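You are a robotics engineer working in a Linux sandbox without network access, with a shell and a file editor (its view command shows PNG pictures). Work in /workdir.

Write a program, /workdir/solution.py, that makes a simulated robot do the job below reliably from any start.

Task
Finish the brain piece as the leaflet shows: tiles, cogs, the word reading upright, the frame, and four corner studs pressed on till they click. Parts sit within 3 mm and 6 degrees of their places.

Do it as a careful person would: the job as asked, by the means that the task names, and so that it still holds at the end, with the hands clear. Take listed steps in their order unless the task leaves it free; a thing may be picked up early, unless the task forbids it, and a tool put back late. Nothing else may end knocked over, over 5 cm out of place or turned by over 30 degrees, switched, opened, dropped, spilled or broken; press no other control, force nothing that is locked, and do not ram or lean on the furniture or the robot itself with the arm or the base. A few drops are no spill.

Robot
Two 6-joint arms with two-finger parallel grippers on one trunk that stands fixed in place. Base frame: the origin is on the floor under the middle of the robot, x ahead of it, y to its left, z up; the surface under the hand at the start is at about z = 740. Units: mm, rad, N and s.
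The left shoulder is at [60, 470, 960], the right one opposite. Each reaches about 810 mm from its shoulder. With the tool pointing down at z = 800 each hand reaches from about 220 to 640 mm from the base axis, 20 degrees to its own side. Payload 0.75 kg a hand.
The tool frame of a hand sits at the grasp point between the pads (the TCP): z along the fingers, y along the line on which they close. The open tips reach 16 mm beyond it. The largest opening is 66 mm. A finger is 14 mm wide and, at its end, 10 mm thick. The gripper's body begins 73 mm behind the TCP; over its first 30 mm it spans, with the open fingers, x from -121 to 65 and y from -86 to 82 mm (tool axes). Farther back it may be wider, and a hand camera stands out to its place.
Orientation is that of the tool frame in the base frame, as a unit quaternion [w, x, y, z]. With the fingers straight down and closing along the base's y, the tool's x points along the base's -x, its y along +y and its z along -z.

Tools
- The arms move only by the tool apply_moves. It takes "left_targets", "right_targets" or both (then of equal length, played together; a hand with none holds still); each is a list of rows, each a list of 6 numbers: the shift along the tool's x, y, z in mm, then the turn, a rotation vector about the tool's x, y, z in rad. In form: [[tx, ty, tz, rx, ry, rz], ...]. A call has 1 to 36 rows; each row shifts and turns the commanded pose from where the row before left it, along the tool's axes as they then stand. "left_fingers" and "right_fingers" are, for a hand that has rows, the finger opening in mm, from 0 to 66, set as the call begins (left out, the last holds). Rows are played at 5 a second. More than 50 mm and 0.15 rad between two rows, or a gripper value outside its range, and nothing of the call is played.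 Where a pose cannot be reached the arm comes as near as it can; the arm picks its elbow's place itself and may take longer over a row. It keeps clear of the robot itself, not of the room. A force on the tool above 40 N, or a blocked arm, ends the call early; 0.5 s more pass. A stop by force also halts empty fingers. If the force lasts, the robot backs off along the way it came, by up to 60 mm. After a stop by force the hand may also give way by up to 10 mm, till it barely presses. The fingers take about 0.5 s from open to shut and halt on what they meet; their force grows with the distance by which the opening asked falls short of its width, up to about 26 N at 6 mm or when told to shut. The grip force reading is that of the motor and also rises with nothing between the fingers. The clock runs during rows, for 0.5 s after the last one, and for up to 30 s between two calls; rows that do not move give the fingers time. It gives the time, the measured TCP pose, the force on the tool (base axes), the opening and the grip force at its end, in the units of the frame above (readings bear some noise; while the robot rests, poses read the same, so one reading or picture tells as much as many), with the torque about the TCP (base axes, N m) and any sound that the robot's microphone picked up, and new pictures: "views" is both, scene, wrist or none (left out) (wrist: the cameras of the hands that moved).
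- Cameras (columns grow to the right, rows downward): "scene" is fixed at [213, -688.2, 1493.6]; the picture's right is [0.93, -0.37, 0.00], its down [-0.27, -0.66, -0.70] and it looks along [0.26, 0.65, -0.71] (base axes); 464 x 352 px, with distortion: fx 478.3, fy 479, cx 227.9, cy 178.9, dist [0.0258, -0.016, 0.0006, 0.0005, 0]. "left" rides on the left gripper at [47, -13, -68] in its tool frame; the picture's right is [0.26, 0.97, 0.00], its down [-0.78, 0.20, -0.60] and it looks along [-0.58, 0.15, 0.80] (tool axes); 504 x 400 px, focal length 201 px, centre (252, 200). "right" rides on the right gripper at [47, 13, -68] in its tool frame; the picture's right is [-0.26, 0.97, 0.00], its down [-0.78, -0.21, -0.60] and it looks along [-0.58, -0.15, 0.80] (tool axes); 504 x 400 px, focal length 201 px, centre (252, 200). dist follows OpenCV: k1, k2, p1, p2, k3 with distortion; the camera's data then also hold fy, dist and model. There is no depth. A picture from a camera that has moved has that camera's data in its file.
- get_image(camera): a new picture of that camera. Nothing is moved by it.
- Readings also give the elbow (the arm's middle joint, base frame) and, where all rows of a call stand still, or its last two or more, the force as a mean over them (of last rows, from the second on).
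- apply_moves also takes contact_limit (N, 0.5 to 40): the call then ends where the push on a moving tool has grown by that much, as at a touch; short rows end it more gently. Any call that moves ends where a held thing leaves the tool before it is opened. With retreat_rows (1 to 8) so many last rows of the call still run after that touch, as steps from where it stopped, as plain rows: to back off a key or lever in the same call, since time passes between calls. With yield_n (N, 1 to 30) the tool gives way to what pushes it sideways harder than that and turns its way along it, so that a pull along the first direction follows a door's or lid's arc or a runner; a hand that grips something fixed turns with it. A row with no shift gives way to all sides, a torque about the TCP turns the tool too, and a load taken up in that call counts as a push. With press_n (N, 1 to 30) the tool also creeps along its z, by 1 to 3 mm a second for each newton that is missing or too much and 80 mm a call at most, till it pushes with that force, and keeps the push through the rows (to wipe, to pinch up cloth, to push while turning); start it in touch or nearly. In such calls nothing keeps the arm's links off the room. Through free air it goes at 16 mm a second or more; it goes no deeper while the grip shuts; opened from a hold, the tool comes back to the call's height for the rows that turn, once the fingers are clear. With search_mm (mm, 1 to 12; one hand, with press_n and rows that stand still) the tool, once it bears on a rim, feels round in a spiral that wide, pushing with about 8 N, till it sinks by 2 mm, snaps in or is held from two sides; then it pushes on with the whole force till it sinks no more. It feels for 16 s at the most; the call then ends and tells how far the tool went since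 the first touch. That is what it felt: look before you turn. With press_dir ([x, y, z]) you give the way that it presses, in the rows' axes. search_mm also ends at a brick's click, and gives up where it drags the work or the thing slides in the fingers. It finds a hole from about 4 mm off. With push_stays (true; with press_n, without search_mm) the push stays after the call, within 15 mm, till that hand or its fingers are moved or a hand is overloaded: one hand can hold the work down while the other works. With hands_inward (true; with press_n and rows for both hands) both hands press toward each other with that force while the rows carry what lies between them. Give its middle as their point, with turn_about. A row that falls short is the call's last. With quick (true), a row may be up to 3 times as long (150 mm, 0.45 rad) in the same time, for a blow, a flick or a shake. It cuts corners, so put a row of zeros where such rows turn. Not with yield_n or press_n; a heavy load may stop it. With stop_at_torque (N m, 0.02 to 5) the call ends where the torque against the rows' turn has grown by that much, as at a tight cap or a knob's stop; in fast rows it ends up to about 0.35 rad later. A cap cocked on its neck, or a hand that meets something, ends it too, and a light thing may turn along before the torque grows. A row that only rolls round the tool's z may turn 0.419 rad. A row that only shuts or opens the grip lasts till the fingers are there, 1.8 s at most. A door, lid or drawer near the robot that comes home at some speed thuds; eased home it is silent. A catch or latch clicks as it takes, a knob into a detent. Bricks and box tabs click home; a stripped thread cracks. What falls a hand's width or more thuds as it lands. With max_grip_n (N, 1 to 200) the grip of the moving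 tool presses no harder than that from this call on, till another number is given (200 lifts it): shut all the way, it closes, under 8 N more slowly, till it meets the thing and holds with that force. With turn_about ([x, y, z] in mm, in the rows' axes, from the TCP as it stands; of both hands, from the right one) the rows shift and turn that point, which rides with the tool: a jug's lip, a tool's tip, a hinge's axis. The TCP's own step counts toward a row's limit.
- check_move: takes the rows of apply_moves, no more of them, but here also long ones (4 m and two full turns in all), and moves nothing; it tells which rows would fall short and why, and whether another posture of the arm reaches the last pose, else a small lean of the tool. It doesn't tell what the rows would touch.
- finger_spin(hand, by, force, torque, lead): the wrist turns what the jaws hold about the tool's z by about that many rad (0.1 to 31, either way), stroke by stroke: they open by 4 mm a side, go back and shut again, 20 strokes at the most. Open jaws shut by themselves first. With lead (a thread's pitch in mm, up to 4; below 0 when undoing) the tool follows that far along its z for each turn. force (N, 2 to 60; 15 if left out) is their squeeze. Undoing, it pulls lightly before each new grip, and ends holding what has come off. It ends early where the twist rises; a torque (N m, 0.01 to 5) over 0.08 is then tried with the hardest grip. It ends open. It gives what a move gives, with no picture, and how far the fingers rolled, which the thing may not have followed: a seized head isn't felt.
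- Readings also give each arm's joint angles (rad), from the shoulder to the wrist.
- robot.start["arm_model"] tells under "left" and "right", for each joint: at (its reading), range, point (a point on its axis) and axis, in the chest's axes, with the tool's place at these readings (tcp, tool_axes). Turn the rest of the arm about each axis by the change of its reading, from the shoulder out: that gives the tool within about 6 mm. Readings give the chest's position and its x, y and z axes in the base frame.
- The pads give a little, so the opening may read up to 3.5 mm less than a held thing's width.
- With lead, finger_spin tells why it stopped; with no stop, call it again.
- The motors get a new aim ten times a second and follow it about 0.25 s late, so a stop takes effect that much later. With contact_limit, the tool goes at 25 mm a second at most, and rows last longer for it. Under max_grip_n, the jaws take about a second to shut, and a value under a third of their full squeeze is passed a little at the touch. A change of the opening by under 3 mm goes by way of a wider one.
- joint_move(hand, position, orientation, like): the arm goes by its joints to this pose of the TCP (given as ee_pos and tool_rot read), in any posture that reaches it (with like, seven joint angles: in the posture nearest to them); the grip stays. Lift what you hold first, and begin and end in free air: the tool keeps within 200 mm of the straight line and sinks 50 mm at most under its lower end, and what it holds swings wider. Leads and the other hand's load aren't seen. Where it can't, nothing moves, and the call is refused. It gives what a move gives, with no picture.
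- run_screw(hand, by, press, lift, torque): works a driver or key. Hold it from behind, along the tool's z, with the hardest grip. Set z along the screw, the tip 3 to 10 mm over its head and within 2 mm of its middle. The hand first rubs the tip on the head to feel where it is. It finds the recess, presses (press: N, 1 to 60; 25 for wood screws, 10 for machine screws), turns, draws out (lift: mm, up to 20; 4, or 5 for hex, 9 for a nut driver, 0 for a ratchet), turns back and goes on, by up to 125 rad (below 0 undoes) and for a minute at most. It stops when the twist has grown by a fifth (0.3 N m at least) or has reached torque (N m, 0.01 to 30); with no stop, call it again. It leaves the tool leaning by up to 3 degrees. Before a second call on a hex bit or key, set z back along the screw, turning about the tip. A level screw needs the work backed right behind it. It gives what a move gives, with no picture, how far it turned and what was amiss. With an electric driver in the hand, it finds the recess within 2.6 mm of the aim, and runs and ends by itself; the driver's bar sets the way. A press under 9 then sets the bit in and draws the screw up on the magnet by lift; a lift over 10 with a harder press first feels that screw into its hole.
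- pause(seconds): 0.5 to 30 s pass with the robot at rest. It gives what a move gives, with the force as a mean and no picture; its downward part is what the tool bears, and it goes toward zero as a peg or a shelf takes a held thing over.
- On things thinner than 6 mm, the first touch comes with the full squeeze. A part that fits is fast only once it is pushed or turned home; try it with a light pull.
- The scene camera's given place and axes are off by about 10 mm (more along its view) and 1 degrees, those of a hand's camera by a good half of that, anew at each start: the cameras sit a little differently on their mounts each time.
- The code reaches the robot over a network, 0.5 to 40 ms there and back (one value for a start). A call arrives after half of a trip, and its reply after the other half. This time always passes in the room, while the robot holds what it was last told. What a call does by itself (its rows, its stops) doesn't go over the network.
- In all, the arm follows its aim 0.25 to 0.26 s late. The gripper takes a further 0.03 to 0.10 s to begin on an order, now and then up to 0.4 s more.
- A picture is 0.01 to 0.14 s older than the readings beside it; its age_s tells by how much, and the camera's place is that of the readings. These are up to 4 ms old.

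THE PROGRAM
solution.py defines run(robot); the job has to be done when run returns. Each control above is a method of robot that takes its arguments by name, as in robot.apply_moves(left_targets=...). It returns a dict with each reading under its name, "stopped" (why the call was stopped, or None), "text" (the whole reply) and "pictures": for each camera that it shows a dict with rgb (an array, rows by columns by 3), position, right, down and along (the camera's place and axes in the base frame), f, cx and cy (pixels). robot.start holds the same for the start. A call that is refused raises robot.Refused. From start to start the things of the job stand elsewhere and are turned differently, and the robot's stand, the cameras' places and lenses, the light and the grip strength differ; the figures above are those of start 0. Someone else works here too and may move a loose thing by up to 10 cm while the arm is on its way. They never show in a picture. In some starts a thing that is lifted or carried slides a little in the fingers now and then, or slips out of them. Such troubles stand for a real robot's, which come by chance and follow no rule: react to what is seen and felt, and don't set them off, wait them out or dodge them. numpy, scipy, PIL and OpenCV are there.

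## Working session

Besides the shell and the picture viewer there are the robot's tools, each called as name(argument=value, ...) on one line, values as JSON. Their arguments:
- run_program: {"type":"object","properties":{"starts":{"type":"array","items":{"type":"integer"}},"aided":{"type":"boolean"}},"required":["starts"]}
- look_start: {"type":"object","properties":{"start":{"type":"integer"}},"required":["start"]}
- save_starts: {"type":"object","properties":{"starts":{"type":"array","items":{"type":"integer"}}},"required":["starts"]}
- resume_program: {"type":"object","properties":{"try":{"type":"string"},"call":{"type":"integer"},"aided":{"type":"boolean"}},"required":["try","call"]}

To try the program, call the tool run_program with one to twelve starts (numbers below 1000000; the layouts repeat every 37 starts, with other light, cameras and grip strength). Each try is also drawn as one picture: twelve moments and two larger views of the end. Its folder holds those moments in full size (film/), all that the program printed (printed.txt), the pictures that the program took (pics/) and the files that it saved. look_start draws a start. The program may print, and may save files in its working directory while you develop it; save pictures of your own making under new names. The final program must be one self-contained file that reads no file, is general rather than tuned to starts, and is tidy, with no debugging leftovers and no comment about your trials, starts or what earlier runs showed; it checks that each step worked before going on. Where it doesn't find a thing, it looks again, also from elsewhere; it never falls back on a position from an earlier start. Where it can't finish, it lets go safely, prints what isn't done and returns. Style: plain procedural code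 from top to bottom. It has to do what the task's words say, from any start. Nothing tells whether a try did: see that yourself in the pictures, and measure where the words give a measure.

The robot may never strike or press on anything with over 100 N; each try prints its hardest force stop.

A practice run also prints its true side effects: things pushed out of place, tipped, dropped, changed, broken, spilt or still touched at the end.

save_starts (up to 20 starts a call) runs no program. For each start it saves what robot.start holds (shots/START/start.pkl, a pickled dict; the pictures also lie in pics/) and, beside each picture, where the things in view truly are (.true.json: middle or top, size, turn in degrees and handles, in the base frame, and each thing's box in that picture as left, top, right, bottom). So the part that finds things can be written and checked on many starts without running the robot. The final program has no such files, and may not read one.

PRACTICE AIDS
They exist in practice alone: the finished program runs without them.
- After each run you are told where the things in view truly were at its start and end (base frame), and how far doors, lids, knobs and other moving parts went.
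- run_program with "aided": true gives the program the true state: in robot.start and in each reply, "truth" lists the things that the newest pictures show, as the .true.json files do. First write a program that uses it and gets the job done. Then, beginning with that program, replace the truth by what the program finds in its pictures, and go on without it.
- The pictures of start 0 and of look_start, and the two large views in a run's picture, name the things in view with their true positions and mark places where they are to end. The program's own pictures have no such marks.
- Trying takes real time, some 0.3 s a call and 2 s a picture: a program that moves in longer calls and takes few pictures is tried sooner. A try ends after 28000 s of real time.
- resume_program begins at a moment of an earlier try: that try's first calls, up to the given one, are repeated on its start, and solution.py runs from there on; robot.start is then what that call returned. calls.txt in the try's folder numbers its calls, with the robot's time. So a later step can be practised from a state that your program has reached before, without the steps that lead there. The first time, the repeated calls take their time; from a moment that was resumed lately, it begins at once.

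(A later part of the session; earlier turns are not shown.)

```bash
cd /workdir && cat src/60_detect.py src/70_plan.py
```

```text
# ---------------------------------------------------------------- finding things

MAP_CELL = 2.0
LEAST_CONTRAST = 0.14


def in_frame(frame, x, y):
    """Places on the map in a level frame's own axes."""
    x, y = x - frame[0, 3], y - frame[1, 3]
    return x * frame[0, 0] + y * frame[1, 0], x * frame[0, 1] + y * frame[1, 1]


def balance_colours(job, hand, views):
    """Scales a camera's colours so that the board round the panel is gray."""
    u, v = in_frame(job["panel"], *map_grid(4.0))
    around = (np.maximum(abs(u), abs(v)) > 115) & (np.hypot(u, v) < 190)
    colours = np.vstack([flat[valid & around]
                         for flat, valid in (table_map(job, view, BOARD_Z, 4.0) for view in views)])
    blueness = colours[:, 2] / (colours[:, 0] + 1)
    job[hand]["balance"] *= 130 / np.median(colours[blueness > np.median(blueness)], axis=0)
    for view in views:
        view["rgb"] = developed(job[hand], view["raw"])


def evidence_maps(job, views, z, others=()):
    """For each tint, how strongly the views show it at each place."""
    x, y = map_grid(MAP_CELL)
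    maps = {tint: np.zeros((x.size, y.size), np.float32) for tint in (RED, TEAL, GOLD, GRAY, LIGHT, DARK)}
    weights = np.zeros((x.size, y.size), np.float32)
    for view in views:
        flat, valid = table_map(job, view, z, MAP_CELL, others)
        if not valid.any():
            continue
        eye = view_camera(job, view)[:3, 3]
        weight = (100 * (eye[2] - z) / ((x - eye[0]) ** 2 + (y - eye[1]) ** 2 + (eye[2] - z) ** 2))[valid] ** 4
        colours = flat[valid]
        shade = np.clip(colours.mean(1), 1, 255)
        usual = np.full(valid.shape, np.median(shade), np.uint8)
        usual[valid] = shade
        shown = {tint: likeness(colours, tint) for tint in (RED, TEAL, GOLD, GRAY)}
        red, green, blue = colours.T + 6
        sheen = ramp(1 - blue / green, 0.16, 0.26) * ramp(green / red, 0.86, 0.95) * ramp(green, 135, 165)
        shown[GOLD] = np.maximum(shown[GOLD], sheen)
        shown[LIGHT] = ramp(shade / np.maximum(cv2.medianBlur(usual, 41)[valid], 80), 1.03, 1.35) * shown[GRAY]
        shown[DARK] = 1 - ramp(colours.min(1), 60, 190)
        for tint in maps:
            maps[tint][valid] += weight * shown[tint]
        weights[valid] += weight
    return {tint: maps[tint] / (weights + 1e-12) for tint in maps}


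def scan(evidence, depth, reach, yaws, inside, outside, coarse=1):
    """The best contrast between the inside of a figure and its surround at each place, and its yaw.

    depth(u, v) tells how far a point lies inside the figure; inside and outside are ranges of it.
    """
    count = int(reach / MAP_CELL / coarse)
    x, y = np.meshgrid(*[np.arange(-count, count + 1) * MAP_CELL * coarse] * 2, indexing="ij")
    small = cv2.resize(evidence, None, fx=1 / coarse, fy=1 / coarse, interpolation=cv2.INTER_AREA)
    best, best_yaw = np.full(small.shape, -1, np.float32), np.zeros(small.shape, np.float32)
    for yaw in yaws:
        deep = depth(*in_frame(level(0, 0, 0, yaw), x, y))
        inner, outer = ((deep >= low) & (deep < high) for low, high in (inside, outside))
        score = cv2.filter2D(small, -1, np.float32(inner / inner.sum() - outer / outer.sum()),
                             borderType=cv2.BORDER_CONSTANT)
        best_yaw[score > best] = yaw
        best = np.maximum(best, score)
    return (cv2.resize(best, evidence.shape[::-1], interpolation=cv2.INTER_CUBIC),
            cv2.resize(best_yaw, evidence.shape[::-1], interpolation=cv2.INTER_NEAREST))


def box_depth(half_u, half_v):
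    return lambda u, v: np.minimum(half_u - abs(u), half_v - abs(v))


def peak(score, yaws, z):
    at = np.unravel_index(np.argmax(score), score.shape)
    return float(score[at]), level(*(MAP_LOW + np.array(at) * MAP_CELL), z, float(yaws[at]))


def find_furniture(job, views):
    """Finds the board and the leaflet's stand; False if either isn't seen."""
    maps = evidence_maps(job, views, TABLE_Z + 3)
    score, yaws = scan(maps[GRAY], box_depth(160, 390), 440, np.arange(-12, 12.1, 0.5) * DEG, (0, 12), (-12, 0))
    board_score, board = peak(score, yaws, TABLE_Z)
    score, yaws = scan(1 - maps[DARK], lambda u, v: np.where(u < 30, np.minimum(u, 210 - abs(v)), 99), 240,
                       np.arange(-20, 20.1, 1) * DEG, (0, 20), (-12, 0))
    u, v = in_frame(board, *map_grid(MAP_CELL))
    leaflet_score, leaflet = peak(score * (u > 140) * (abs(v) < 300), yaws, TABLE_Z)
    stand = [[x, y, z] for y in (-212.0, 212.0) for x, z in ((-5, 0), (-5, 6), (128, 268), (200, 268), (200, 0))]
    job["board"] = board, shape([], [box_corners((-160, -390, -5), (160, 390, BOARD_Z - TABLE_Z))])
    job["leaflet"] = leaflet, shape([], [np.array(stand)])
    return board_score > 0.3 and leaflet_score > 0.15


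def board_depth(job, x, y):
    return box_depth(160, 390)(*in_frame(job["board"][0], x, y))


def table_depth(job, x, y):
    u, v = in_frame(job["board"][0], x, y)
    return box_depth(300, 515)(u - 88, v)


def ground_at(job, x, y):
    u, v = in_frame(job["panel"], x, y)
    return np.select([box_depth(51, 53)(u - 12, v - 12) > 0, box_depth(100, 100)(u, v) > 0, board_depth(job, x, y) > 0],
                     [PANEL_Z + PAPER_Z, PANEL_Z, BOARD_Z], TABLE_Z)


def built(job):
    """The panel and what is already on it, each as a pose and a shape."""
    return [(job["panel"], job["panel shape"])] + [(thing["pose"], thing["kind"]) for thing in job["placed"]]


def shift_panel(job, frame):
    """Notes that the panel has slid to this pose, with all that is on it."""
    frame = level(*frame[:2, 3], PANEL_Z, yaw_of(frame))
    for thing in job["placed"]:
        thing["pose"] = frame @ inverse(job["panel"]) @ thing["pose"]
    job["panel"] = frame


def middle_of(thing):
    return carry(thing["pose"], UP * thing["kind"]["size"][2] / 2)


def footprint(kind, frame):
    """How far each place on the map lies inside a part's outline."""
    u, v = in_frame(frame, *map_grid(MAP_CELL))
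    half = kind["size"] / 2
    return box_depth(*half[:2])(u, v) if half[0] > half[1] else half[0] - np.hypot(u, v)


def detect(job, views):
    """Lists the loose parts that the views show, as many of each kind as are still needed."""
    x, y = map_grid(MAP_CELL)
    u, v = in_frame(job["leaflet"][0], x, y)
    free, on_table = ~((u > -8) & (abs(v) < 214)), table_depth(job, x, y) > 4
    maps = {tint: evidence * free
            for tint, evidence in evidence_maps(job, views, BOARD_Z + 7, [job["leaflet"]]).items()}
    u, v = in_frame(job["panel"], x, y)
    for centre in CORNERS + list(AXLES.values()):
        maps[GOLD] *= np.hypot(u - centre[0], v - centre[1]) > 12
    maps[LIGHT] *= box_depth(58, 59)(u - 12, v - 12) < 0
    for thing in job["placed"]:
        maps[thing["kind"]["colour"]] *= footprint(thing["kind"], thing["pose"]) < -20
    job["loose"] = []
    for kind in sorted(job["kinds"].values(), key=lambda kind: -kind["size"][0]):
        half, evidence = kind["size"] / 2, maps[kind["colour"]]
        if half[0] > half[1]:
            depth, turns = box_depth(*half[:2]), np.arange(0, 180, 3 if half[0] > 50 else 10) * DEG
        else:
            depth, turns = (lambda u, v: half[0] - np.hypot(u, v)), [0.0]
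        needed = sum(name == kind["name"] for name, _ in STEPS) - sum(thing["kind"] is kind for thing in job["placed"])
        trust = np.prod([1 - 0.3 * (np.hypot(*in_frame(thing["pose"], x, y)) < 20)
                         for thing in job["missed"] if thing["kind"] is kind], axis=0)
        for _ in range(needed):
            score, yaws = scan(evidence, depth, half[0] + 14, turns, (1, 99), (-11, -4), 2 if half[0] > 50 else 1)
            summits = (score > LEAST_CONTRAST) & (score == cv2.dilate(score, np.ones((11, 11))))
            best, frame = peak(score * summits * on_table * trust, yaws, 0)
            if best > 0:
                evidence *= footprint(kind, frame) < -8
                maps[LIGHT] *= footprint(kind, frame) < -4
                frame[2, 3] = ground_at(job, *frame[:2, 3])
                job["loose"].append({"kind": kind, "pose": frame, "score": best})


# ---------------------------------------------------------------- planning

PLANNED_REACH = 596.0
LOWEST_JOINTS, HIGHEST_JOINTS = (-180, -180, -180, -75, 15, -165), (180, 68.3, 65, 75, 118, 165)
LEANS = np.arange(-30, 51, 5) * DEG
# Changes of lean that take a small part past its balance, and where the hands meet to roll a bar over.
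TIPPING_TURNS = np.array([-70, -60, 60, 70]) * DEG
MEETING = np.array([390.0, 0.0, 840.0])
# Cuts through a finger: z, x from and to, and y from and to beyond the tip.
FINGER_CUTS = [(16.5, -2, 9, 0, 4), (10, -4, 10.5, 0, 7), (2, -6.5, 11.5, 1, 10), (-8, -10, 13.5, 2, 13),
               (-21, -14, 16, 3, 18), (-35, -19, 20, 4, 45), (-55, -26, 24, 6, 55)]
BODY_POINTS = ([(x, y, -73) for x in (-35, 35) for y in (-86, -43, 0, 43, 86)]
               + [(x, y, z) for y in (-28, 0, 28)
                  for x, z in ((68, -73), (47, -64), (-80, -73), (-121, -73), (-121, -135))]
               + [(x, y, -200) for x in (-45, 45) for y in (-45, 45)])
TIP = np.array([3.5, 0, 16.2])
# How far ahead the robot keeps the TCP and the gripper's body, to be clear of its own trunk.
LEAST_AHEAD, BODY_AHEAD = 228.0, 178.0


def obstacles(job, skip=None):
    """All that the hand keeps off. Cogs on their axles get a wider berth, since a touch would turn them."""
    loose = [(thing["pose"], thing["kind"]) for thing in job["loose"] if thing is not skip]
    berths = [(thing["pose"], shape([], [thing["kind"]["corners"] * [1.15, 1.15, 1]]))
              for thing in job["placed"] if "cog" in thing["kind"]["name"]]
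    return [job["board"], job["leaflet"]] + built(job) + loose + berths


def varied(job, costs):
    """Costs with some chance in them once a step has gone wrong, so that the next try differs."""
    return costs + min(job["setbacks"], 4) * 0.6 * job["chance"].random(costs.shape)


def height_maps(job, skip=None):
    """The height of everything on a millimetre grid: with a slight margin, with a wide one, and its lows."""
    x, y = map_grid(1.0)
    top = np.full((x.size, y.size), TABLE_Z, np.float32)
    for frame, model in obstacles(job, skip):
        corners = carry(frame, model["corners"])[:, :2] - MAP_LOW
        rows, columns = (slice(max(int(low), 0), max(int(high) + 2, 0))
                         for low, high in zip(corners.min(0), corners.max(0)))
        for planes in model["solids"]:
            nx, ny, nz, offset = moved_solid(frame, planes).T[..., None, None]
            nz = np.where(abs(nz) < 1e-6, 1e-6, nz)
            z = -(nx * x[rows] + ny * y[:, columns] + offset) / nz
            upper, lower = np.where(nz > 0, z, np.inf).min(0), np.where(nz < 0, z, -np.inf).max(0)
            top[rows, columns] = np.maximum(top[rows, columns], np.where(upper > lower, upper, 0))
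    near, wide = (cv2.getStructuringElement(cv2.MORPH_ELLIPSE, (size, size)) for size in (5, 17))
    return {"near": cv2.dilate(top, near), "wide": cv2.dilate(top, wide),
            "low": cv2.erode(np.where(table_depth(job, x, y) > 0, top, np.float32(0)), wide)}


def look_up(heights, points):
    cells = np.clip(np.round(points[..., :2] - MAP_LOW).astype(int), 0, np.array(heights.shape) - 1)
    return heights[cells[..., 0], cells[..., 1]]


def hand_points(widths, gap):
    """Points on the hand, for each width of a grip that opens by the gap on each side."""
    fingers = np.array([(x, side * y, z, side) for z, x0, x1, y0, y1 in FINGER_CUTS for side in (-1, 1)
                        for x in (x0, (x0 + x1) / 2, x1) for y in (y0, (y0 + y1 + gap) / 2, y1 + gap)])
    points = np.vstack([fingers, np.c_[BODY_POINTS, np.zeros(len(BODY_POINTS))]])
    return points[:, :3] + np.multiply.outer(np.asarray(widths) / 2, np.outer(points[:, 3], [0, 1, 0]))


def carry_all(frames, points):
    return points @ frames[..., :3, :3].swapaxes(-1, -2) + frames[..., None, :3, 3]


def within_limits(hand, tools, reach):
    """Which tool poses the arm can take."""
    joints, body = backward(hand, tools) / DEG, carry_all(tools, np.array(BODY_POINTS))
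    clear = (body[..., 0] + 0.2 * np.maximum(body[..., 2] - 860, 0)).min(-1) > BODY_AHEAD
    return ((wrist_reach(hand, tools) < reach) & clear & (tools[..., 0, 3] > LEAST_AHEAD)
            & np.all((joints > LOWEST_JOINTS) & (joints < HIGHEST_JOINTS), axis=-1))


def tool_costs(world, hand, tools, widths, gap):
    """How awkward each tool pose is; endless where the arm can't take it or the hand would touch something."""
    costs = np.full(tools.shape[:-2], np.inf)
    able = within_limits(hand, tools, PLANNED_REACH)
    tools = tools[able]
    points = carry_all(tools, hand_points(np.broadcast_to(widths, able.shape)[able], gap))
    touching, crowded = (points[..., 2] - look_up(world[name], points) < 0.3 for name in ("near", "wide"))
    joints = backward(hand, tools)
    cost = ((1 + tools[:, 2, 2]) * 12 + (tools[:, 2, 1] / 0.12) ** 2
            + (joints[:, 5] / 2.5) ** 2 + (joints[:, 3] / 0.9) ** 2
            + (np.maximum(wrist_reach(hand, tools) - 560, 0) / 22) ** 2
            + (np.maximum(joints[:, 1] / DEG - 62, 0) / 3) ** 2
            + (np.maximum(joints[:, 4] / DEG - 102, 0) / 5) ** 2 + 0.25 * crowded.sum(1))
    costs[able] = np.where(touching.any(1), np.inf, cost)
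    return costs


def resting_frame(thing):
    """The frame at a part's middle, within the part, whose axes are its own and whose z points up the most."""
    rot = max(Rotation.create_group("O").as_matrix(),
              key=lambda rot: (thing["pose"][:3, :3] @ rot)[2, 2] + 1e-3 * rot.trace())
    return pose(np.round(rot), UP * thing["kind"]["size"][2] / 2)


def grasp_table(kind, rest, rough=False):
    """The ways to hold a part that rests like this: tool poses in the part's frame, like ones along the first axis.

    Rough ways meet the part askew; they only serve to fetch it from where no square grip reaches.
    Leaning fingers reach past the middle of a round part, which would else squirt out.
    """
    upright, on_end, is_round = rest[2, 2] > 0.5, abs(rest[2, 2]) > 0.5, kind["round"]
    extent, rows = abs(rest[:3, :3]).T @ kind["size"], []
    turns = kind["turns"] if upright else 1
    count = turns * int(np.ceil(ROUND / turns)) if is_round and on_end else 4
    offsets = {200: np.arange(-20, 66, 16 if rough else 8), 60: (-14, 0, 14)}.get(kind["size"][0], (0,))
    skews = np.array([0] if count > 4 or not rough else [-30, -15, 0, 15, 30]) * DEG
    rolls = np.array([-18, -9, 0, 9, 18] if rough else [0]) * DEG
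    for heading in np.arange(count // turns) * 2 * np.pi / count:
        ahead, closing = rot_z(heading).T[:2]
        width = kind["size"][0] if count > 4 else abs(closing) @ extent
        if width > 61 or (is_round and abs(rest[2, :3] @ closing) > 0.5):
            continue
        for lean, offset, higher, skew, roll in product(LEANS, offsets if width < 50 else (0,), (0, 3), skews, rolls):
            if upright:
                beyond = 7.5 * np.sin(lean) * abs(np.sin(lean)) * is_round
                contact = UP * (kind["grip"] + 5.5 * abs(np.sin(lean)) + higher - extent[2] / 2) + beyond * ahead
            else:
                contact = UP * (higher / 2 - 1) - rest[2, :3] * 2.5 * is_round
            rot = rot_z(heading + skew) @ rot_x(roll) @ tool_rot(0, lean)
            wide = width / np.cos(skew) + 24 * abs(np.tan(skew)) + 10 * abs(np.sin(roll))
            cost = (0.6 * higher + 3 * (width > 50) + (skew / 0.2) ** 2
                    + (((offset - 44) / 30) ** 2 if extent[0] > 100 else abs(offset) / 10))
            if wide < 62 and (BODY_POINTS @ rot[2]).min() - TIP @ rot[2] + contact[2] > extent[2] / 2 + 4:
                rows.append((rest @ pose(rot, contact - offset * ahead - rot @ TIP), wide, cost, lean, heading))
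    table = dict(zip(("tools", "width", "cost", "lean", "heading"), map(np.array, zip(*rows))))
    return dict(table, tools=np.array([level(0, 0, 0, turn * 2 * np.pi / turns) @ table["tools"]
                                       for turn in range(turns)]))


def grasp_costs(world, hand, frame, table, gap, wanted=True):
    """For each way to hold a part at this pose, its cost and which of the like ones is best."""
    costs = np.full(table["tools"].shape[:2], np.inf)
    wanted = np.broadcast_to(wanted, costs.shape[1])
    if wanted.any():
        costs[:, wanted] = tool_costs(world, hand, frame @ table["tools"][:, wanted], table["width"][wanted], gap)
    return costs.min(0), costs.argmin(0)


def free_spots(world, kind):
    """Level poses on bare, flat ground with room for a part and the fingers round it."""
    half = kind["size"][:2] / 2 + [4, 12] if kind["size"][0] > 100 else np.full(2, kind["size"][0] / 2 + 14)
    patch = np.array([(u, v, 0)
                      for u, v in product(*(np.linspace(-reach, reach, int(reach / 6) + 2) for reach in half))])
    places = np.array(list(product(np.arange(230, 620, 12.0), np.arange(-408, 409, 24.0), [0])))
    found = []
    for yaw in np.arange(0, 360, 30) * DEG:
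        spots = np.tile(level(0, 0, 0, yaw), (len(places), 1, 1))
        spots[:, :3, 3] = places
        spots[:, 2, 3] = look_up(world["near"], carry_all(spots, patch)).max(1)
        lows = look_up(world["low"], carry_all(spots, patch * [*np.maximum(1 - 16 / half, 0), 0])).min(1)
        found.append(spots[(spots[:, 2, 3] < BOARD_Z + 0.5) & (spots[:, 2, 3] - lows < 0.5)])
    return np.vstack(found)


def plan_entry(hand, table, choice, like, put, final):
    return {"hand": hand, "grasp": table["tools"][like, choice], "width": table["width"][choice], "put": put,
            "final": final}


def plan_transfer(world, thing, goal, table, picks):
    """Straight to the goal if one hand can do that, else to a spot from which one can; None if there is no way."""
    kind = thing["kind"]
    ends = {hand: grasp_costs(world, hand, shift(0, 0, 1.5) @ goal, table, 2.5) for hand in HANDS}
    places = {hand: ends[hand][0] + table["cost"] for hand in HANDS}
    hand = min(HANDS, key=lambda hand: (picks[hand][0] + places[hand]).min())
    choice = np.argmin(picks[hand][0] + places[hand])
    if np.isfinite(picks[hand][0][choice] + places[hand][choice]) and not thing.get("askew"):
        put = goal @ table["tools"][ends[hand][1][choice], choice]
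        return plan_entry(hand, table, choice, picks[hand][1][choice], put, True)
    if not any(np.isfinite(picks[hand][0]).any() for hand in HANDS):
        return None
    spots = free_spots(world, kind)
    spots = spots[np.arctan2(spots[:, 1, 0], spots[:, 0, 0]) % (2 * np.pi) < 2 * np.pi / kind["turns"] - 0.01]
    giver, taker = (min(HANDS, key=lambda hand: costs[hand].min())
                    for costs in ({hand: picks[hand][0] for hand in HANDS}, places))
    far = np.maximum(*(np.linalg.norm(spots[:, :2, 3] - shoulder(hand)[:2], axis=1) for hand in (giver, taker)))
    near = np.linalg.norm(spots[:, :2, 3] - thing["pose"][:2, 3], axis=1)
    best, found = (np.inf, None), 0
    for spot in spots[np.argsort(np.maximum(far, 480) + 0.1 * near)][:500]:
        onward = min((grasp_costs(world, hand, spot, table, 5, np.isfinite(places[hand]))[0] + places[hand]).min()
                     for hand in HANDS)
        for hand in HANDS if np.isfinite(onward) else ():
            puts, likes = grasp_costs(world, hand, spot, table, 5, np.isfinite(picks[hand][0]))
            costs = onward + puts + picks[hand][0] + table["cost"]
            choice = np.argmin(costs)
            found += np.isfinite(costs[choice])
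            if costs[choice] < best[0]:
                put = spot @ table["tools"][likes[choice], choice]
                best = costs[choice], plan_entry(hand, table, choice, picks[hand][1][choice], put, False)
        if found > 25:
            break
    return best[1]


def tipped_by(rest, heading, turn):
    """The pose of a part that was taken from this heading, once the hand has leant on by such a turn."""
    return pose(rot_y(-turn) @ rot_z(-heading)) @ inverse(rest)


def tipping_costs(kind, rest, table, turn):
    """For each way to hold a part, how awkward it is to tip it by this turn; endless unless that helps to right it."""
    ups = np.array([tipped_by(rest, heading, turn)[2, :3] for heading in table["heading"]])
    righted = ups[:, 2] > 0.7 if rest[2, 2] > -0.5 else abs(ups[:, 2]) < 0.6
    helps = (righted & (abs(ups) @ kind["size"] < 45)) | (turn == 0)
    lean = table["lean"] + turn
    costs = table["cost"] + 12 * (1 - np.cos(lean)) + 3 * (abs(turn) < 65 * DEG)
    return np.where(helps & (lean > LEANS[0] - 0.01) & (lean < LEANS[-1] + 0.01), costs, np.inf)


def righting_costs(kind, rest, table, hand):
    """For each way to hold a part, how awkward it is to right it so. A bar's top must face the other hand."""
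    if "bar" in kind["name"]:
        return np.where(table["tools"][0, :, 2, 1] * SIDE[hand] < 0.5, table["cost"], np.inf)
    return np.min([tipping_costs(kind, rest, table, turn) for turn in TIPPING_TURNS], axis=0)


def onward_cost(world, kind, frame):
    """How awkward it will be to go on righting a part that is let go in this pose."""
    rest = resting_frame({"kind": kind, "pose": frame})
    if rest[2, 2] > 0.5:
        return 0.0
    settled = level(*(frame @ rest)[:2, 3], 0, yaw_of(frame @ rest)) @ inverse(rest)
    settled = raised(settled, carry(frame, kind["corners"])[:, 2].min() - carry(settled, kind["corners"])[:, 2].min())
    table = grasp_table(kind, rest)
    costs = {hand: righting_costs(kind, rest, table, hand) for hand in HANDS}
    return min((grasp_costs(world, hand, settled, table, 5, np.isfinite(costs[hand]))[0] + costs[hand]).min()
               for hand in HANDS)


def plan_set_down(job, world, thing, rest, table, picks, turns):
    """Brings a part to a handy spot, tipping it toward upright by one of the given turns on the way."""
    kind, options = thing["kind"], []
    spots = free_spots(world, kind)
    for hand, turn in product(HANDS, turns):
        away = np.linalg.norm(spots[:, :2, 3] - shoulder(hand)[:2], axis=1)
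        awkward = ((away - 420) / 70) ** 2 + np.linalg.norm(spots[:, :2, 3] - thing["pose"][:2, 3], axis=1) / 200
        costs = picks[hand][0] + tipping_costs(kind, rest, table, turn)
        for choice in [choice for choice in np.argsort(costs)[:6] if np.isfinite(costs[choice])]:
            tipped, width = tipped_by(rest, table["heading"][choice], turn), table["width"][choice]
            tool, lowest = tipped @ table["tools"][0, choice], carry(tipped, kind["corners"])[:, 2].min()
            fall = max(lowest + 0.4 - carry(tool, hand_points(width, 5))[:, 2].min(), 0)
            tools = spots @ raised(tool, fall - lowest)
            order = np.argsort(awkward + 1e3 * ~within_limits(hand, tools, PLANNED_REACH))[:400]
            totals = costs[choice] + 2 * fall + awkward[order] + tool_costs(world, hand, tools[order], width, 5)
            options += [(total, hand, choice, tool)
                        for total, tool in zip(varied(job, totals), tools[order]) if total < np.inf]
    best, tried = (np.inf, None), []
    for total, hand, choice, tool in sorted(options, key=lambda option: option[0]):
        frame = tool @ inverse(table["tools"][0, choice])
        if total >= best[0] or len(tried) >= 60:
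            break
        if not any((abs(frame - other)[:3] < [0.3, 0.3, 0.3, 30]).all() for other in tried):
            tried.append(frame)
            total += min(onward_cost(world, kind, frame), 50)
            if total < best[0]:
                best = total, plan_entry(hand, table, choice, picks[hand][1][choice], tool, False)
    return best[1]


def plan_hand_over(job, world, thing, rest, table, picks):
    """Rolls a bar a quarter turn toward upright: one hand offers it aslant, the other takes it from its own side."""
    best, spine = (np.inf,), np.array([TIP, -100 * UP])
    for (giver, taker), turn in product((HANDS, HANDS[::-1]), (-np.pi / 2, np.pi / 2)):
        rolled = pose(np.round(rot_x(turn)) @ rest[:3, :3], rest[:3, 3])
        if rolled[2, 2] < rest[2, 2]:
            continue
        ups, slants = np.array([rest[:3, 2], rolled[:3, 2]]), unit(UP + np.outer([SIDE[giver], SIDE[taker]], [0, 1, 0]))
        rot = np.vstack([slants, np.cross(*slants)]).T @ np.vstack([ups, np.cross(*ups)])
        meeting, other = pose(rot, MEETING - rot @ rest[:3, 3]), grasp_table(thing["kind"], rolled)
        offers = picks[giver][0] + table["cost"] + grasp_costs(world, giver, meeting, table, 21)[0]
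        takes, likes = grasp_costs(world, taker, meeting, other, 21)
        apart = (carry_all(table["tools"][0], spine)[:, None, :, 0]
                 - carry_all(other["tools"][likes, np.arange(len(likes))], spine)[..., 0])
        pairs = np.where((apart.min(-1) > 75) | (apart.max(-1) < -75), offers[:, None] + takes, np.inf)
        choice = np.argmin((pairs + other["cost"]).min(1))
        if (pairs[choice] + other["cost"]).min() < best[0]:
            offer = plan_entry(giver, table, choice, 0, meeting @ table["tools"][0, choice], False)
            best = ((pairs[choice] + other["cost"]).min(), offer, rolled, other,
                    {taker: (pairs[choice], likes), giver: (pairs[choice] + np.inf, likes)})
    onward = len(best) > 1 and plan_set_down(job, world, thing, *best[2:], [0.0])
    return dict(best[1], onward=onward) if onward else None


def easiest_approach(job, world, place, table, rolls):
    """The place, rolled a little about its long axis where that brings it within easier reach."""
    places = [place @ pose(rot_x(roll), (0, 0, 12 * abs(roll))) for roll in rolls]
    goals = [shift(0, 0, 1.5) @ job["panel"] @ other for other in places]
    costs = [min((grasp_costs(world, hand, goal, table, 2.5)[0] + table["cost"]).min() for hand in HANDS)
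             + (roll / 0.08) ** 2 for goal, roll in zip(goals, rolls)]
    return places[np.argmin(costs)]


def plan_move(job, thing, place):
    """The next pick and put that brings a part toward its place (without one: to a handy spot), or None."""
    world, rest = height_maps(job, thing), resting_frame(thing)
    for gap, rough in ((5, False), (2.5, False), (4, True)):
        table = grasp_table(thing["kind"], rest, rough)
        table["cost"] = varied(job, table["cost"])
        picks = {hand: grasp_costs(world, hand, thing["pose"], table, gap) for hand in HANDS}
        if rough or place is None:
            plan = None
        elif rest[2, 2] > 0.5:
            if "bar" in thing["kind"]["name"] and gap == 5:
                place = easiest_approach(job, world, place, table, np.array([0, -3, 3, -5, 5]) * DEG)
            plan = plan_transfer(world, thing, job["panel"] @ place, table, picks)
        elif "bar" in thing["kind"]["name"]:
            plan = plan_hand_over(job, world, thing, rest, table, picks)
        else:
            plan = plan_set_down(job, world, thing, rest, table, picks, TIPPING_TURNS)
        if not plan and gap < 5:
            plan = plan_set_down(job, world, thing, rest, table, picks, [0.0])
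        if plan:
            return dict(plan, gap=gap, rough=rough, place=place)
    return None
```

```bash
cd /workdir && ls runs/042_start2013/pics | head -8; ls runs/042_start2013/pics | tail -4; cat runs/042_start2013/pics/$(ls runs/042_start2013/pics | grep json | sed -n 20p); echo; sed -n '1,400p' runs/042_start2013/calls.txt | grep -v "apply_moves$" | head -40; ls dev; cat dev/ends.py
```

```text
000_left.json
000_left.png
000_right.json
000_right.png
000_scene.json
000_scene.png
006_left.json
006_left.png
997_left.json
997_left.png
998_left.json
998_left.png
{"position": [356.3, 3.3, 951.2], "right": [-0.1226, 0.9856, -0.1161], "down": [0.4699, 0.1607, 0.868], "along": [0.8741, 0.0519, -0.4829], "f": 201.3, "cx": 252.0, "cy": 200.0, "age_s": 0.021}
2 3.8 s joint_move
4 7.5 s joint_move
93 179.4 s joint_move
132 236.5 s joint_move
174 292.4 s joint_move
240 393.1 s joint_move
242 398.9 s joint_move
313 514.0 s joint_move
G.pkl
__pycache__
a.png
an1.py
an2.py
an3.py
an4.py
b.png
b1.py
b2.py
ba.py
base.py
before_wrap.py
blur.py
blur2.py
blur3.py
blur4.py
body.pkl
build.sh
c.png
c1.py
c1.txt
c2.py
c2.txt
c3.py
c4.py
c5.py
cog3.py
cog4.py
cogdrift.py
cogdrift2.py
cogtrace.py
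core.py
core_old.py
cover.py
d1.py
d2.py
d3.py
e1.py
e2.py
e3.py
e4.py
e5.py
end037.txt
end038.txt
end039.txt
end040.txt
end041.txt
endcheck.py
ends.py
final.py
final_v1.py
final_v2.py
final_v3.py
fing.py
fing2.py
flip.py
flip2.py
fz.py
gap.py
ho.py
ho2.py
hv.py
j10.py
j1030.pkl
j11.py
j12.py
j13.py
j14.py
j15.py
j16.py
j2.py
j3.py
j4.py
j5.py
j6.py
j7.py
j8.py
j9.py
jl.py
judge.py
k1.py
k2.py
k3.py
k4.py
k4a.txt
k4b.txt
k5.py
k6.py
k6.txt
k7.py
kin.py
lay0.png
lay1.png
lean.py
lf.py
lg.py
lines.pkl
lint.py
m_scene0.png
m_scene1.png
m_scene2.png
mem.txt
mont.py
off.py
only.py
oor.py
p1.py
p1a.txt
p1b.txt
p2.py
p3.py
panelfit.py
picl.py
plot.py
plotlay.py
pw.py
pw1.pkl
pw2.pkl
pw2.py
r1.py
r2.py
rail.py
rect0.py
replay.py
res.py
resume.py
resume_tpl.py
rolltest.py
rp2.py
seat.py
sheet.py
show.py
sl_a.pkl
sl_b.pkl
slide.py
slide_sum.py
sn.py
src_v1
src_v10
src_v11
src_v2
src_v3
src_v4
src_v5
src_v6
src_v7
src_v8
src_v9
st1.py
st2.py
stops.py
sub.py
sum.sh
t1.py
t2.py
t3.py
t30.py
t40.py
t41.py
t42.py
t43.py
t44.py
t45.py
t46.py
th.py
tm.py
tm2.py
tr.py
trk0.py
truth0.pkl
truth_tab.py
truth_tab.txt
v_left.png
v_right.png
v_scene.png
wl.py
wm.py
wr.py
wr2.py
wrap.py
wrapit.py
x1.py
x2.py
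x3.py
x4.py
x5.py
x6.py
x7.py
x8.py
zoom.py
zstat.py
import sys, glob, json, numpy as np, cv2
sys.path.insert(0,'dev')
# the panel, laid flat, from the late wrist picture that shows the word best
run=sys.argv[1]; ends={l.split(';')[0]:[float(v) for v in l.split(';')[1].split()] for l in open('dev/end%s.txt'%run) if l.strip()}
tiles=[]
for s,p in ends.items():
    fs=sorted(glob.glob('runs/%s_start%s/pics/*.json'%(run,s)))[-45:]; a=np.radians(p[3]); R=np.array([[np.cos(a),-np.sin(a)],[np.sin(a),np.cos(a)]])
    best=(-1,None)
    for f in fs:
        c=json.load(open(f)); im=cv2.imread(f[:-4]+'png')
        if 'scene' in f: continue
        u,v=np.meshgrid(np.arange(-110,110,0.7),np.arange(110,-110,-0.7)); P=np.dstack([np.dstack([u,v])@R.T+p[:2],np.full(u.shape,766.)])-c['position']
        z=P@c['along']; px=c['f']*(P@c['right'])/z+c['cx']; py=c['f']*(P@c['down'])/z+c['cy']
        flat=cv2.remap(im,px.astype('f'),py.astype('f'),cv2.INTER_CUBIC)
        m=(abs(u-22)<35)&(abs(v+58)<14); g=flat.mean(2)
        sc=(g[m]>45).mean()**3*abs(cv2.Laplacian(cv2.GaussianBlur(g,(0,0),1.2),cv2.CV_64F))[m].mean()*(g>40).mean()
        if sc>best[0]: best=(sc,flat,f)
    t=best[1].copy(); cv2.putText(t,s+' '+best[2].split('/')[-1][:3],(3,14),0,0.5,(0,255,255),1); tiles.append(t)
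while len(tiles)%4: tiles.append(tiles[0]*0)
cv2.imwrite('dev/a.png',np.vstack([np.hstack(tiles[i:i+4]) for i in range(0,len(tiles),4)]))
```

```bash
cd /workdir && cat src/20_arm.py src/35_parts.py
```

```text
# ---------------------------------------------------------------- the arms

UPPER_ARM = np.array([60.0, 0.0, 300.0])
FOREARM = 300.0
HAND_LENGTH = 199.7
WRIST_TO_TOOL = np.array([[0, 0, 1], [0, 1, 0], [-1, 0, 0.0]])
EASY_REACH, MOST_REACH = 565.0, 604.0
MOUNT = {"left": twist([47.5, -12.6, -68.0, -0.5443, -0.4190, 1.2650]),
         "right": twist([47.5, 12.6, -68.3, -0.4482, -0.5835, 1.7594])}
# How far an aim must lie below or above a joint's angle before friction lets the joint move.
DEAD_BAND = np.array([[-2, -50, -16, -2, -3, -3], [2, -6, -1, 2, 3, 3]]) * 1e-3
STIFFNESS = np.array([200, 150, 200, 40, 100, 30])
# Spread of an arm's errors: joint zeros, camera mount, shoulder pose, sag, link lengths.
ARM_SPREAD = np.r_[np.array([1, 1, 1.5, 3, 3, 3]) * DEG, [6, 6, 8], [0.6 * DEG] * 3,
                   [3, 3, 3], [0.25 * DEG] * 3, [0.4 * DEG] * 4, [0.7] * 2]


def shoulder(hand):
    return np.array([60.0, 470.0 * SIDE[hand], 960.0])


def azimuth(hand, place):
    away = place - shoulder(hand)
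    return np.arctan2(away[1], away[0])


def forward(hand, joints, longer=(0, 0)):
    upper = rot_z(joints[0]) @ rot_y(joints[1])
    fore = upper @ rot_y(joints[2])
    wrist = fore @ rot_x(joints[3]) @ rot_y(joints[4]) @ rot_x(joints[5])
    place = (shoulder(hand) + upper @ (UPPER_ARM + longer[0] * UP) + fore[:, 0] * (FOREARM + longer[1])
             + wrist[:, 0] * HAND_LENGTH)
    return pose(wrist @ WRIST_TO_TOOL, place)


def wrist_of(hand, tools):
    return tools[..., :3, 3] - HAND_LENGTH * tools[..., :3, 2] - shoulder(hand)


def wrist_reach(hand, tools):
    return np.linalg.norm(wrist_of(hand, tools), axis=-1)


def backward(hand, tools):
    """The joint angles of a tool pose, or of an array of them."""
    wrist, far, upper = wrist_of(hand, tools), wrist_reach(hand, tools), np.linalg.norm(UPPER_ARM)
    crank = np.arctan2(UPPER_ARM[0], UPPER_ARM[2])
    at_shoulder = np.arccos(np.clip((upper ** 2 + far ** 2 - FOREARM ** 2) / (2 * upper * far), -1, 1))
    at_elbow = np.arccos(np.clip((upper ** 2 + FOREARM ** 2 - far ** 2) / (2 * upper * FOREARM), -1, 1))
    swing = np.arctan2(wrist[..., 1], wrist[..., 0])
    lift = np.pi / 2 - np.arcsin(wrist[..., 2] / far) - at_shoulder - crank
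    bend = np.pi / 2 - at_elbow + crank
    undo_forearm = Rotation.from_euler("zy", -np.stack([swing, lift + bend], -1).reshape(-1, 2)).as_matrix()
    rest = undo_forearm.reshape(tools[..., :3, :3].shape) @ tools[..., :3, :3] @ WRIST_TO_TOOL.T
    return np.stack([swing, lift, bend, np.arctan2(rest[..., 1, 0], -rest[..., 2, 0]),
                     np.arccos(np.clip(rest[..., 0, 0], -1, 1)), np.arctan2(rest[..., 0, 1], rest[..., 0, 2])], -1)


def true_tool(hand, joints, errors):
    """Where the tool truly is at these joint readings."""
    pitch = joints[1] + joints[2]
    hand_lever = np.cos(pitch) * np.cos(joints[4]) - np.sin(pitch) * np.sin(joints[4]) * np.cos(joints[3])
    load = [0.7 * np.sin(joints[1] + 0.2) + 0.5 * np.cos(pitch), np.cos(pitch) + 0.3 * hand_lever,
            -np.cos(pitch) * np.sin(joints[4]) * np.sin(joints[3]), hand_lever]
    tool = forward(hand, joints + errors[:6] + np.r_[0, errors[18:22] * load, 0], errors[22:24])
    base = pose(place=shoulder(hand))
    return base @ twist(errors[12:18]) @ inverse(base) @ tool


def camera_mount(hand, errors):
    return MOUNT[hand] @ twist(errors[6:12])


def joints_for(job, hand, tool):
    """The joint readings at which the tool truly has this pose."""
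    aim = tool
    for _ in range(4):
        joints = backward(hand, aim)
        aim = forward(hand, joints) @ inverse(true_tool(hand, joints, job[hand]["errors"])) @ tool
    return backward(hand, aim)


def tool_now(job, hand):
    return true_tool(hand, job[hand]["joints"], job[hand]["errors"])


def read_pose(reply, hand):
    w, x, y, z = reply[hand + "_tool_rot"]
    rot = Rotation.from_quat([x, y, z, w]).as_matrix()
    return pose(rot, reply[hand + "_ee_pos"])


def take_readings(job, reply):
    for hand in HANDS:
        job[hand]["joints"] = backward(hand, read_pose(reply, hand))
        job[hand]["width"] = reply[hand + "_width"]
    job["reply"] = reply
    heard = str(reply.get("heard"))
    if "snap" in heard or "pop" in heard:
        job["clicked"] = heard.rfind("snap") > heard.rfind("pop")
    if reply.get("heard"): note("HEARD", reply["heard"])  #DBG


def reset_aim(job, hand):
    """Gives the arm an aim that is known exactly, a little above where it stands."""
    robot, here = job["robot"], read_pose(job["reply"], hand)
    x, y, z, w = Rotation.from_matrix(here[:3, :3]).as_quat().tolist()
    for offset in ((0, 0, 12), (0, 15 * SIDE[hand], 15), (15, 30 * SIDE[hand], 30)):
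        aim = shift(*offset) @ here
        try:
            reply = robot.joint_move(hand=hand, position=aim[:3, 3].tolist(), orientation=[w, x, y, z],
                                     like=job["reply"][hand + "_joint angles"])
        except robot.Refused as refusal:  #DBG
            note("REFUSED", refusal); continue  #DBG
        except robot.Refused:
            continue
        take_readings(job, reply)
        job[hand].update(aim=aim, astray=False)
        break


def send(job, hand, aims, opening=None, look=False, **options):
    """Plays a list of aims as rows; a look returns the hand camera's view at their end."""
    arm, rows = job[hand], [] if aims else [[0.0] * 6] * 2
    for target in aims:
        step = untwist(inverse(arm["aim"]) @ target)
        pieces = int(max(np.linalg.norm(step[:3]) / 48, np.linalg.norm(step[3:]) / 0.145)) + 1
        for left in range(pieces, 0, -1):
            row = untwist(inverse(arm["aim"]) @ target) / left
            rows.append([float(value) for value in row])
            arm["aim"] = arm["aim"] @ twist(row)
    if opening is not None:
        options[hand + "_fingers"] = float(np.clip(opening, 0, 66))
    for first in range(0, len(rows), 36):
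        last = first + 36 >= len(rows)
        reply = job["robot"].apply_moves(**{hand + "_targets": rows[first:first + 36]}, **options,
                                         views="wrist" if look and last else "none")
        take_readings(job, reply)
        arm["astray"] |= "out of reach" in reply["text"]
        if "out of reach" in reply["text"]: note("SHORT", reply["text"].split("out of reach")[1].split("\n")[0][35:150])  #DBG
        if reply["stopped"]:
            note("STOPPED", reply["stopped"])  #DBG
            print("The", hand, "arm was stopped:", reply["stopped"])
            arm["aim"] = read_pose(reply, hand)
            if "measured one" not in reply["text"]:
                reset_aim(job, hand)
            break
    if look:
        if hand not in reply["pictures"]:
            reply = job["robot"].get_image(camera=hand)
        return make_view(job, hand, reply["pictures"][hand])


def follow(job, hand, path, rest=2, **options):
    """Moves through joint readings, aiming past each by the dead band of the way that the joint turns."""
    arm = job[hand]
    band, before, aims = arm["band"], arm["joints"], []
    way = np.zeros(6)
    for joints in path:
        way = np.where(abs(joints - before) > 3e-4, np.sign(joints - before), way)
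        offset = band.mean(0) + way * (band[1] - band[0]) / 2
        aims.append(forward(hand, joints + offset))
        before = joints
    view = send(job, hand, aims + aims[-1:] * rest, **options)
    short = path[-1] - arm["joints"]
    arm["astray"] |= abs(short[:2]).max() > 0.025 or abs(short).max() > 0.06
    if arm["astray"]: note("ASTRAY", hand, short * 1e3)  #DBG
    if not (job["reply"]["stopped"] or arm["astray"]):
        band += 0.3 * short * [1 - 0.7 * (way > 0), 1 - 0.7 * (way < 0)]
    return view


def glide(hand, start, end, stride=35.0):
    """Tool poses along a straight line, turning the way round that the wrist allows."""
    headings = [wrap(heading_of(tool) - azimuth(hand, tool[:3, 3])) + azimuth(hand, tool[:3, 3])
                for tool in (start, end)]
    first, last = (rot_z(-heading) @ tool[:3, :3] for heading, tool in zip(headings, (start, end)))
    tip = Rotation.from_matrix(first.T @ last).as_rotvec()
    turn = np.hypot(headings[1] - headings[0], np.linalg.norm(tip))
    count = int(max(np.linalg.norm(end[:3, 3] - start[:3, 3]) / stride, turn / 0.125)) + 1
    tools, most = [], max(wrist_reach(hand, start), wrist_reach(hand, end), EASY_REACH)
    for part in np.arange(1, count + 1) / count:
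        rot = rot_z(headings[0] + part * (headings[1] - headings[0])) @ first @ cv2.Rodrigues(part * tip)[0]
        tool = pose(rot, start[:3, 3] + part * (end[:3, 3] - start[:3, 3]))
        excess = wrist_reach(hand, tool) - most
        if excess > 0 and part < 1:
            tool[:2, 3] -= excess * unit(wrist_of(hand, tool)[:2])
        tools.append(tool)
    return tools


def move(job, hand, tools, stride=35.0, **options):
    """Moves the tool in straight lines through true poses, slowing down at each."""
    path, start = [job[hand]["joints"]], tool_now(job, hand)
    for tool in tools:
        path += [joints_for(job, hand, step) for step in glide(hand, start, tool, stride)]
        if abs(path[-1] - path[-2]).max() > 0.012:
            path[-1:] = [path[-2] + part * (path[-1] - path[-2]) for part in (0.6, 0.9, 1)]
        start = tool
    return follow(job, hand, path[1:], **options)


# ---------------------------------------------------------------- fine motion

# Fine motion uses the joints with little play: swing, shoulder, wrist pitch and the hand's own turn.
STEERED = [0, 1, 4, 5]
PLAY = np.array([2.5, 0, 0, 0, 5, 5]) * 1e-3
LEAST_REVERSAL = np.array([0.4, 0, 0, 0, 3, 1.5]) * 1e-3
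TOUCH, LIGHT_PUSH = 2.0, 3.0


def joint_slopes(job, hand, point):
    """How a point of the tool shifts, and how the tool turns, as each joint turns."""
    tool, *others = (forward(hand, job[hand]["joints"] + step) for step in np.vstack([np.zeros(6), 1e-5 * np.eye(6)]))
    return np.array([np.r_[carry(other, point) - carry(tool, point), untwist(other @ inverse(tool))[3:]]
                     for other in others]).T / 1e-5


def joint_torques(job, hand):
    """What each motor bears beyond the arm's own weight, in N m."""
    slopes, reply = joint_slopes(job, hand, -HAND_LENGTH * UP), job["reply"]
    return -np.r_[slopes[:3, :3].T @ reply[hand + "_force"] / 1000, slopes[3:, 3:].T @ reply[hand + "_moment"]]


def torques_for(job, hand, point, force):
    """The torques with which a point of the tool presses straight down."""
    return -force * joint_slopes(job, hand, point)[2] / 1000 + np.eye(6)[1] * job[hand]["drag"]


def push_of(job, hand):
    """How hard the tool presses down, in N beyond the shoulder's friction."""
    return (joint_torques(job, hand)[1] - job[hand]["drag"]) / -joint_slopes(job, hand, np.zeros(3))[2, 1] * 1000


def turn_joints(job, hand, steps, **options):
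    """Aims at each of these offsets from the joints' present aims."""
    aim = backward(hand, job[hand]["aim"])
    return send(job, hand, [forward(hand, aim + step) for step in steps], **options)


def bear(job, hand, torques, parts=(1,)):
    """Changes the aim so that the arm's middle joints bear these torques."""
    step = (torques - joint_torques(job, hand)) / STIFFNESS * [0, 1, 1, 1, 1, 0]
    turn_joints(job, hand, [part * step for part in parts])


def fine_step(job, hand, point, offset, yaw):
    """The change of aim that shifts a point of the tool and turns it about the vertical."""
    step = -0.5 * joint_torques(job, hand) / STIFFNESS
    step[STEERED] = np.linalg.solve(joint_slopes(job, hand, point)[[0, 1, 2, 5]][:, STEERED], np.r_[offset, yaw])
    return step


def remaining(job, hand, carried, goal):
    """The shift and the turn about the vertical that would take a frame on the tool to its goal."""
    now = tool_now(job, hand) @ carried
    return goal[:3, 3] - now[:3, 3], untwist(goal @ inverse(now))[5]


def lower(job, hand, carried, goal, stride, free=0.0, slant=np.zeros(2)):
    """Lowers a frame that rides with the tool to a goal in short steps; returns the height that is left.

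    It is steered onto a line through the goal while it is higher than free, and stops where it touches.
    """
    arm, way, heights = job[hand], np.array([0, 1, 0, 0, -1, 0]), [np.inf] * 4
    for _ in range(30):
        miss, yaw = remaining(job, hand, carried, goal)
        height, aside, push = -miss[2], miss[:2] - slant * miss[2], push_of(job, hand)
        note("    lower %.1f push %.1f" % (height, push), rot_z(-arm["joints"][0])[:2, :2] @ aside, "%.2f" % (yaw / DEG), joint_torques(job, hand), "tilt %.1f" % (tilt_of(inverse(goal) @ tool_now(job, hand) @ carried) / DEG))  #DBG
        if height < 0.7 or push > TOUCH + 2 * (height > free + 6) or np.linalg.norm(aside) > 15:
            break
        heights.append(height)
        if heights[-5] - height < 1.2:
            note("  STALLED")  #DBG
            arm["astray"] = True
            break
        if height > free + 4:
            arm["drag"] += 0.15 * np.clip(joint_torques(job, hand)[1] - arm["drag"], -0.4, 0.8)
        down, gain = min(stride, height + 0.3, max((height - free) / 2.5, 2.2)), 0.6 * (height > free + 0.3)
        step = fine_step(job, hand, carried[:3, 3], np.r_[gain * aside - slant * down, -down], gain * yaw)
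        step[(step * way < 0) & (abs(step) < LEAST_REVERSAL)] = 0
        before, way = way, np.where(step == 0, way, np.sign(step))
        turn_joints(job, hand, [step + (way - before) * PLAY / 2])
    return height


def feel(job, hand, carried, goal, aside, swing):
    """Rubs a frame lightly to and fro over its goal, while it drifts to a line that lies aside of it."""
    miss, yaw = remaining(job, hand, carried, goal)
    point, across = carried[:3, 3], rot_z(job[hand]["joints"][0])[:, 1]
    drift = fine_step(job, hand, point, (miss + aside * across) * [1, 1, 0], yaw)
    drift[1] = (torques_for(job, hand, point, LIGHT_PUSH) - joint_torques(job, hand))[1] / STIFFNESS[1]
    note("    feel %.1f %.3f" % (aside, swing), drift * 1e3)  #DBG
    beats = np.arange(1, 13)
    steps = np.outer(beats / 12, drift)
    steps[:, 4] += swing * np.sin(beats * np.pi / 2)
    steps[:, 5] += swing * np.sin(beats * np.pi / 3) * 0.7
    turn_joints(job, hand, steps)
# How the leaflet shows each cog turned: the angle of one of its teeth.
TOOTH_AT = {"small cog": 11 * DEG, "large cog": 7 * DEG}
# The steps in their order: the kind of part and its place on the panel.
STEPS = ([(name, level(*POCKETS[name], POCKET_Z, 0)) for name in ("red tile", "teal tile")]
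         + [(name, level(*AXLES[name], COLLAR_Z, TOOTH_AT[name])) for name in ("small cog", "large cog")]
         + [("word", level(*SLOT, SLOT_Z, 0))]
         + [("teal bar", level(u, 0, 0, np.pi / 2)) for u in (-POST_AT, POST_AT)]
         + [("red bar", level(0, v, 0, 0)) for v in (-POST_AT, POST_AT)]
         + [("stud", level(*corner, 18, 0)) for corner in CORNERS])


def block_shape(size, tint):
    corners = box_corners((-size[0] / 2, -size[1] / 2, 0), (size[0] / 2, size[1] / 2, size[2]))
    return shape(body_edges(corners, tint, 1.5), [corners])


def cog_shape(teeth, root, tip):
    tooth = np.array([[np.sqrt(root ** 2 - 2.2 ** 2), -2.2, 9], [tip, -1.25, 9], [tip, 1.25, 9],
                      [np.sqrt(root ** 2 - 2.2 ** 2), 2.2, 9]])
    rim = np.vstack([tooth @ rot_z(angle).T for angle in np.arange(teeth) * 2 * np.pi / teeth])
    samples = outline(rim, ANY) + outline(ring((0, 0), 3.45, 9, 14), DARK)
    return shape(samples, [turned((0, 0), [(tip, 0), (tip, 9)], 16)])


def bar_shape(tint, tab_low, tab_high):
    middle = box_corners((-76, -12, 0), (76, 12, 18))
    tabs = box_corners((-100, -12, tab_low), (100, 12, tab_high))
    samples = [sample for sample in body_edges(middle, tint, 4) if not tab_low <= sample[0][2] <= tab_high]
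    samples += [sample for sample in body_edges(tabs, tint, 4) if abs(sample[0][0]) > 76 or sample[0][2] != 9]
    for end in (-POST_AT, POST_AT):
        samples += outline(ring((end, 0), 4.65, tab_high, 16), DARK)
        samples += outline(ring((end, 0), 4.65, tab_low, 16)[::-1], DARK, face=-UP)
    return shape(samples, [middle, tabs])


def stud_shape():
    dome = [(9.4 * np.cos(angle), 8.5 + 7 * np.sin(angle)) for angle in np.linspace(0, 1.45, 6)]
    samples = body_edges(turned((0, 0), [(9.4, 0)] + dome, 24), GOLD, 1.5)
    samples = [sample[:5] + (False,) for sample in samples] + outline(ring((0, 0), 4.3, 0, 16)[::-1], DARK, 2, -UP)
    return shape(samples, [turned((0, 0), [(9.3, 0)] + dome[::2], 12)])


def mark(drawing, z, face):
    """What is drawn on a face (8 pixels a mm, light is 1) as points with their shades."""
    drawing = cv2.GaussianBlur(drawing, (0, 0), 4)[3::6, 3::6]
    rows, columns = np.indices(drawing.shape).reshape(2, -1) * 0.75
    return {"point": np.c_[columns - columns.mean(), rows.mean() - rows, np.full(rows.shape, z)],
            "shade": drawing.ravel(), "face": face}


def flower_mark(petals, radius):
    drawing = np.zeros((120, 120), np.float32)
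    cv2.circle(drawing, (60, 60), 14, 0.6, -1)
    for x, y, _ in ring((60, 60), 4.7 * 8, 0, petals):
        cv2.circle(drawing, (round(x), round(y)), round(radius * 8), 1, -1)
    return mark(drawing, 17.0, UP)


def hole_mark():
    drawing = np.ones((96, 96), np.float32)
    cv2.circle(drawing, (48, 48), 34, 0, -1)
    return mark(drawing, 0.0, -UP)


def word_mark():
    drawing = np.ones((108, 432), np.float32)
    strokes = [(x, -4, x, 4, 2.3) for x in (-20, -12.2, -5.4, -0.4, 15.9)] + [
        (-24.7, 4.7, 9, 4.7, 0.7), (10, 4.7, 23.5, 4.7, 0.5), (-23, -4.4, 6, -4.4, 0.5), (13.5, -4.4, 24.5, -4.4, 0.5),
        (-24.3, 4.5, -24.3, 2.6, 0.8), (-15.6, 4.5, -15.6, 2.6, 0.8), (-12, 0.3, -5, 0.3, 0.8), (4.5, -4, 4.5, 4, 0.8),
        (5.3, 4, 11, -3.6, 2.2), (11.4, -4, 11.4, 4, 0.8), (17, 0, 22.5, 4.6, 0.8), (18.7, 0.6, 22.8, -3.9, 2.1)]
    for x0, y0, x1, y1, thick in strokes:
        cv2.line(drawing, (round(216 + 8 * x0), round(54 - 8 * y0)), (round(216 + 8 * x1), round(54 - 8 * y1)), 0,
                 round(8 * thick))
    return mark(drawing, 15.0, UP)


def part_kinds():
    """Each kind's shape, size and tint, how many turns about z look alike, how low the fingertips
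    may grip, how far it slides into its place, and its mark."""
    kinds = {
        "red tile": (block_shape((17, 17, 17), RED), (17, 17, 17), RED, 4, 9.0, PAPER_Z - POCKET_Z,
                     flower_mark(4, 2.6)),
        "teal tile": (block_shape((17, 17, 17), TEAL), (17, 17, 17), TEAL, 4, 9.0, PAPER_Z - POCKET_Z,
                      flower_mark(8, 1.4)),
        "small cog": (cog_shape(9, 12.6, 16.1), (32, 32, 9), LIGHT, 9, 1.8, 13.0, None),
        "large cog": (cog_shape(14, 20.6, 24.1), (48, 48, 9), GOLD, 14, 1.8, 13.0, None),
        "word": (block_shape((60, 16, 15), ANY), (60, 16, 15), LIGHT, 1, 9.0, -SLOT_Z, word_mark()),
        "teal bar": (bar_shape(TEAL, 0, 9), (200, 24, 18), TEAL, 2, 7.0, POST_Z, None),
        "red bar": (bar_shape(RED, 9, 18), (200, 24, 18), RED, 2, 7.0, 18.0, None),
        "stud": (stud_shape(), (19, 19, 15.5), GOLD, ROUND, 4.5, POST_Z - 18, hole_mark())}
    return {name: dict(model, name=name, size=np.array(size, float), colour=colour, turns=turns, round=turns > 4,
                       grip=grip, entry=entry, mark=drawn)
            for name, (model, size, colour, turns, grip, entry, drawn) in kinds.items()}
```

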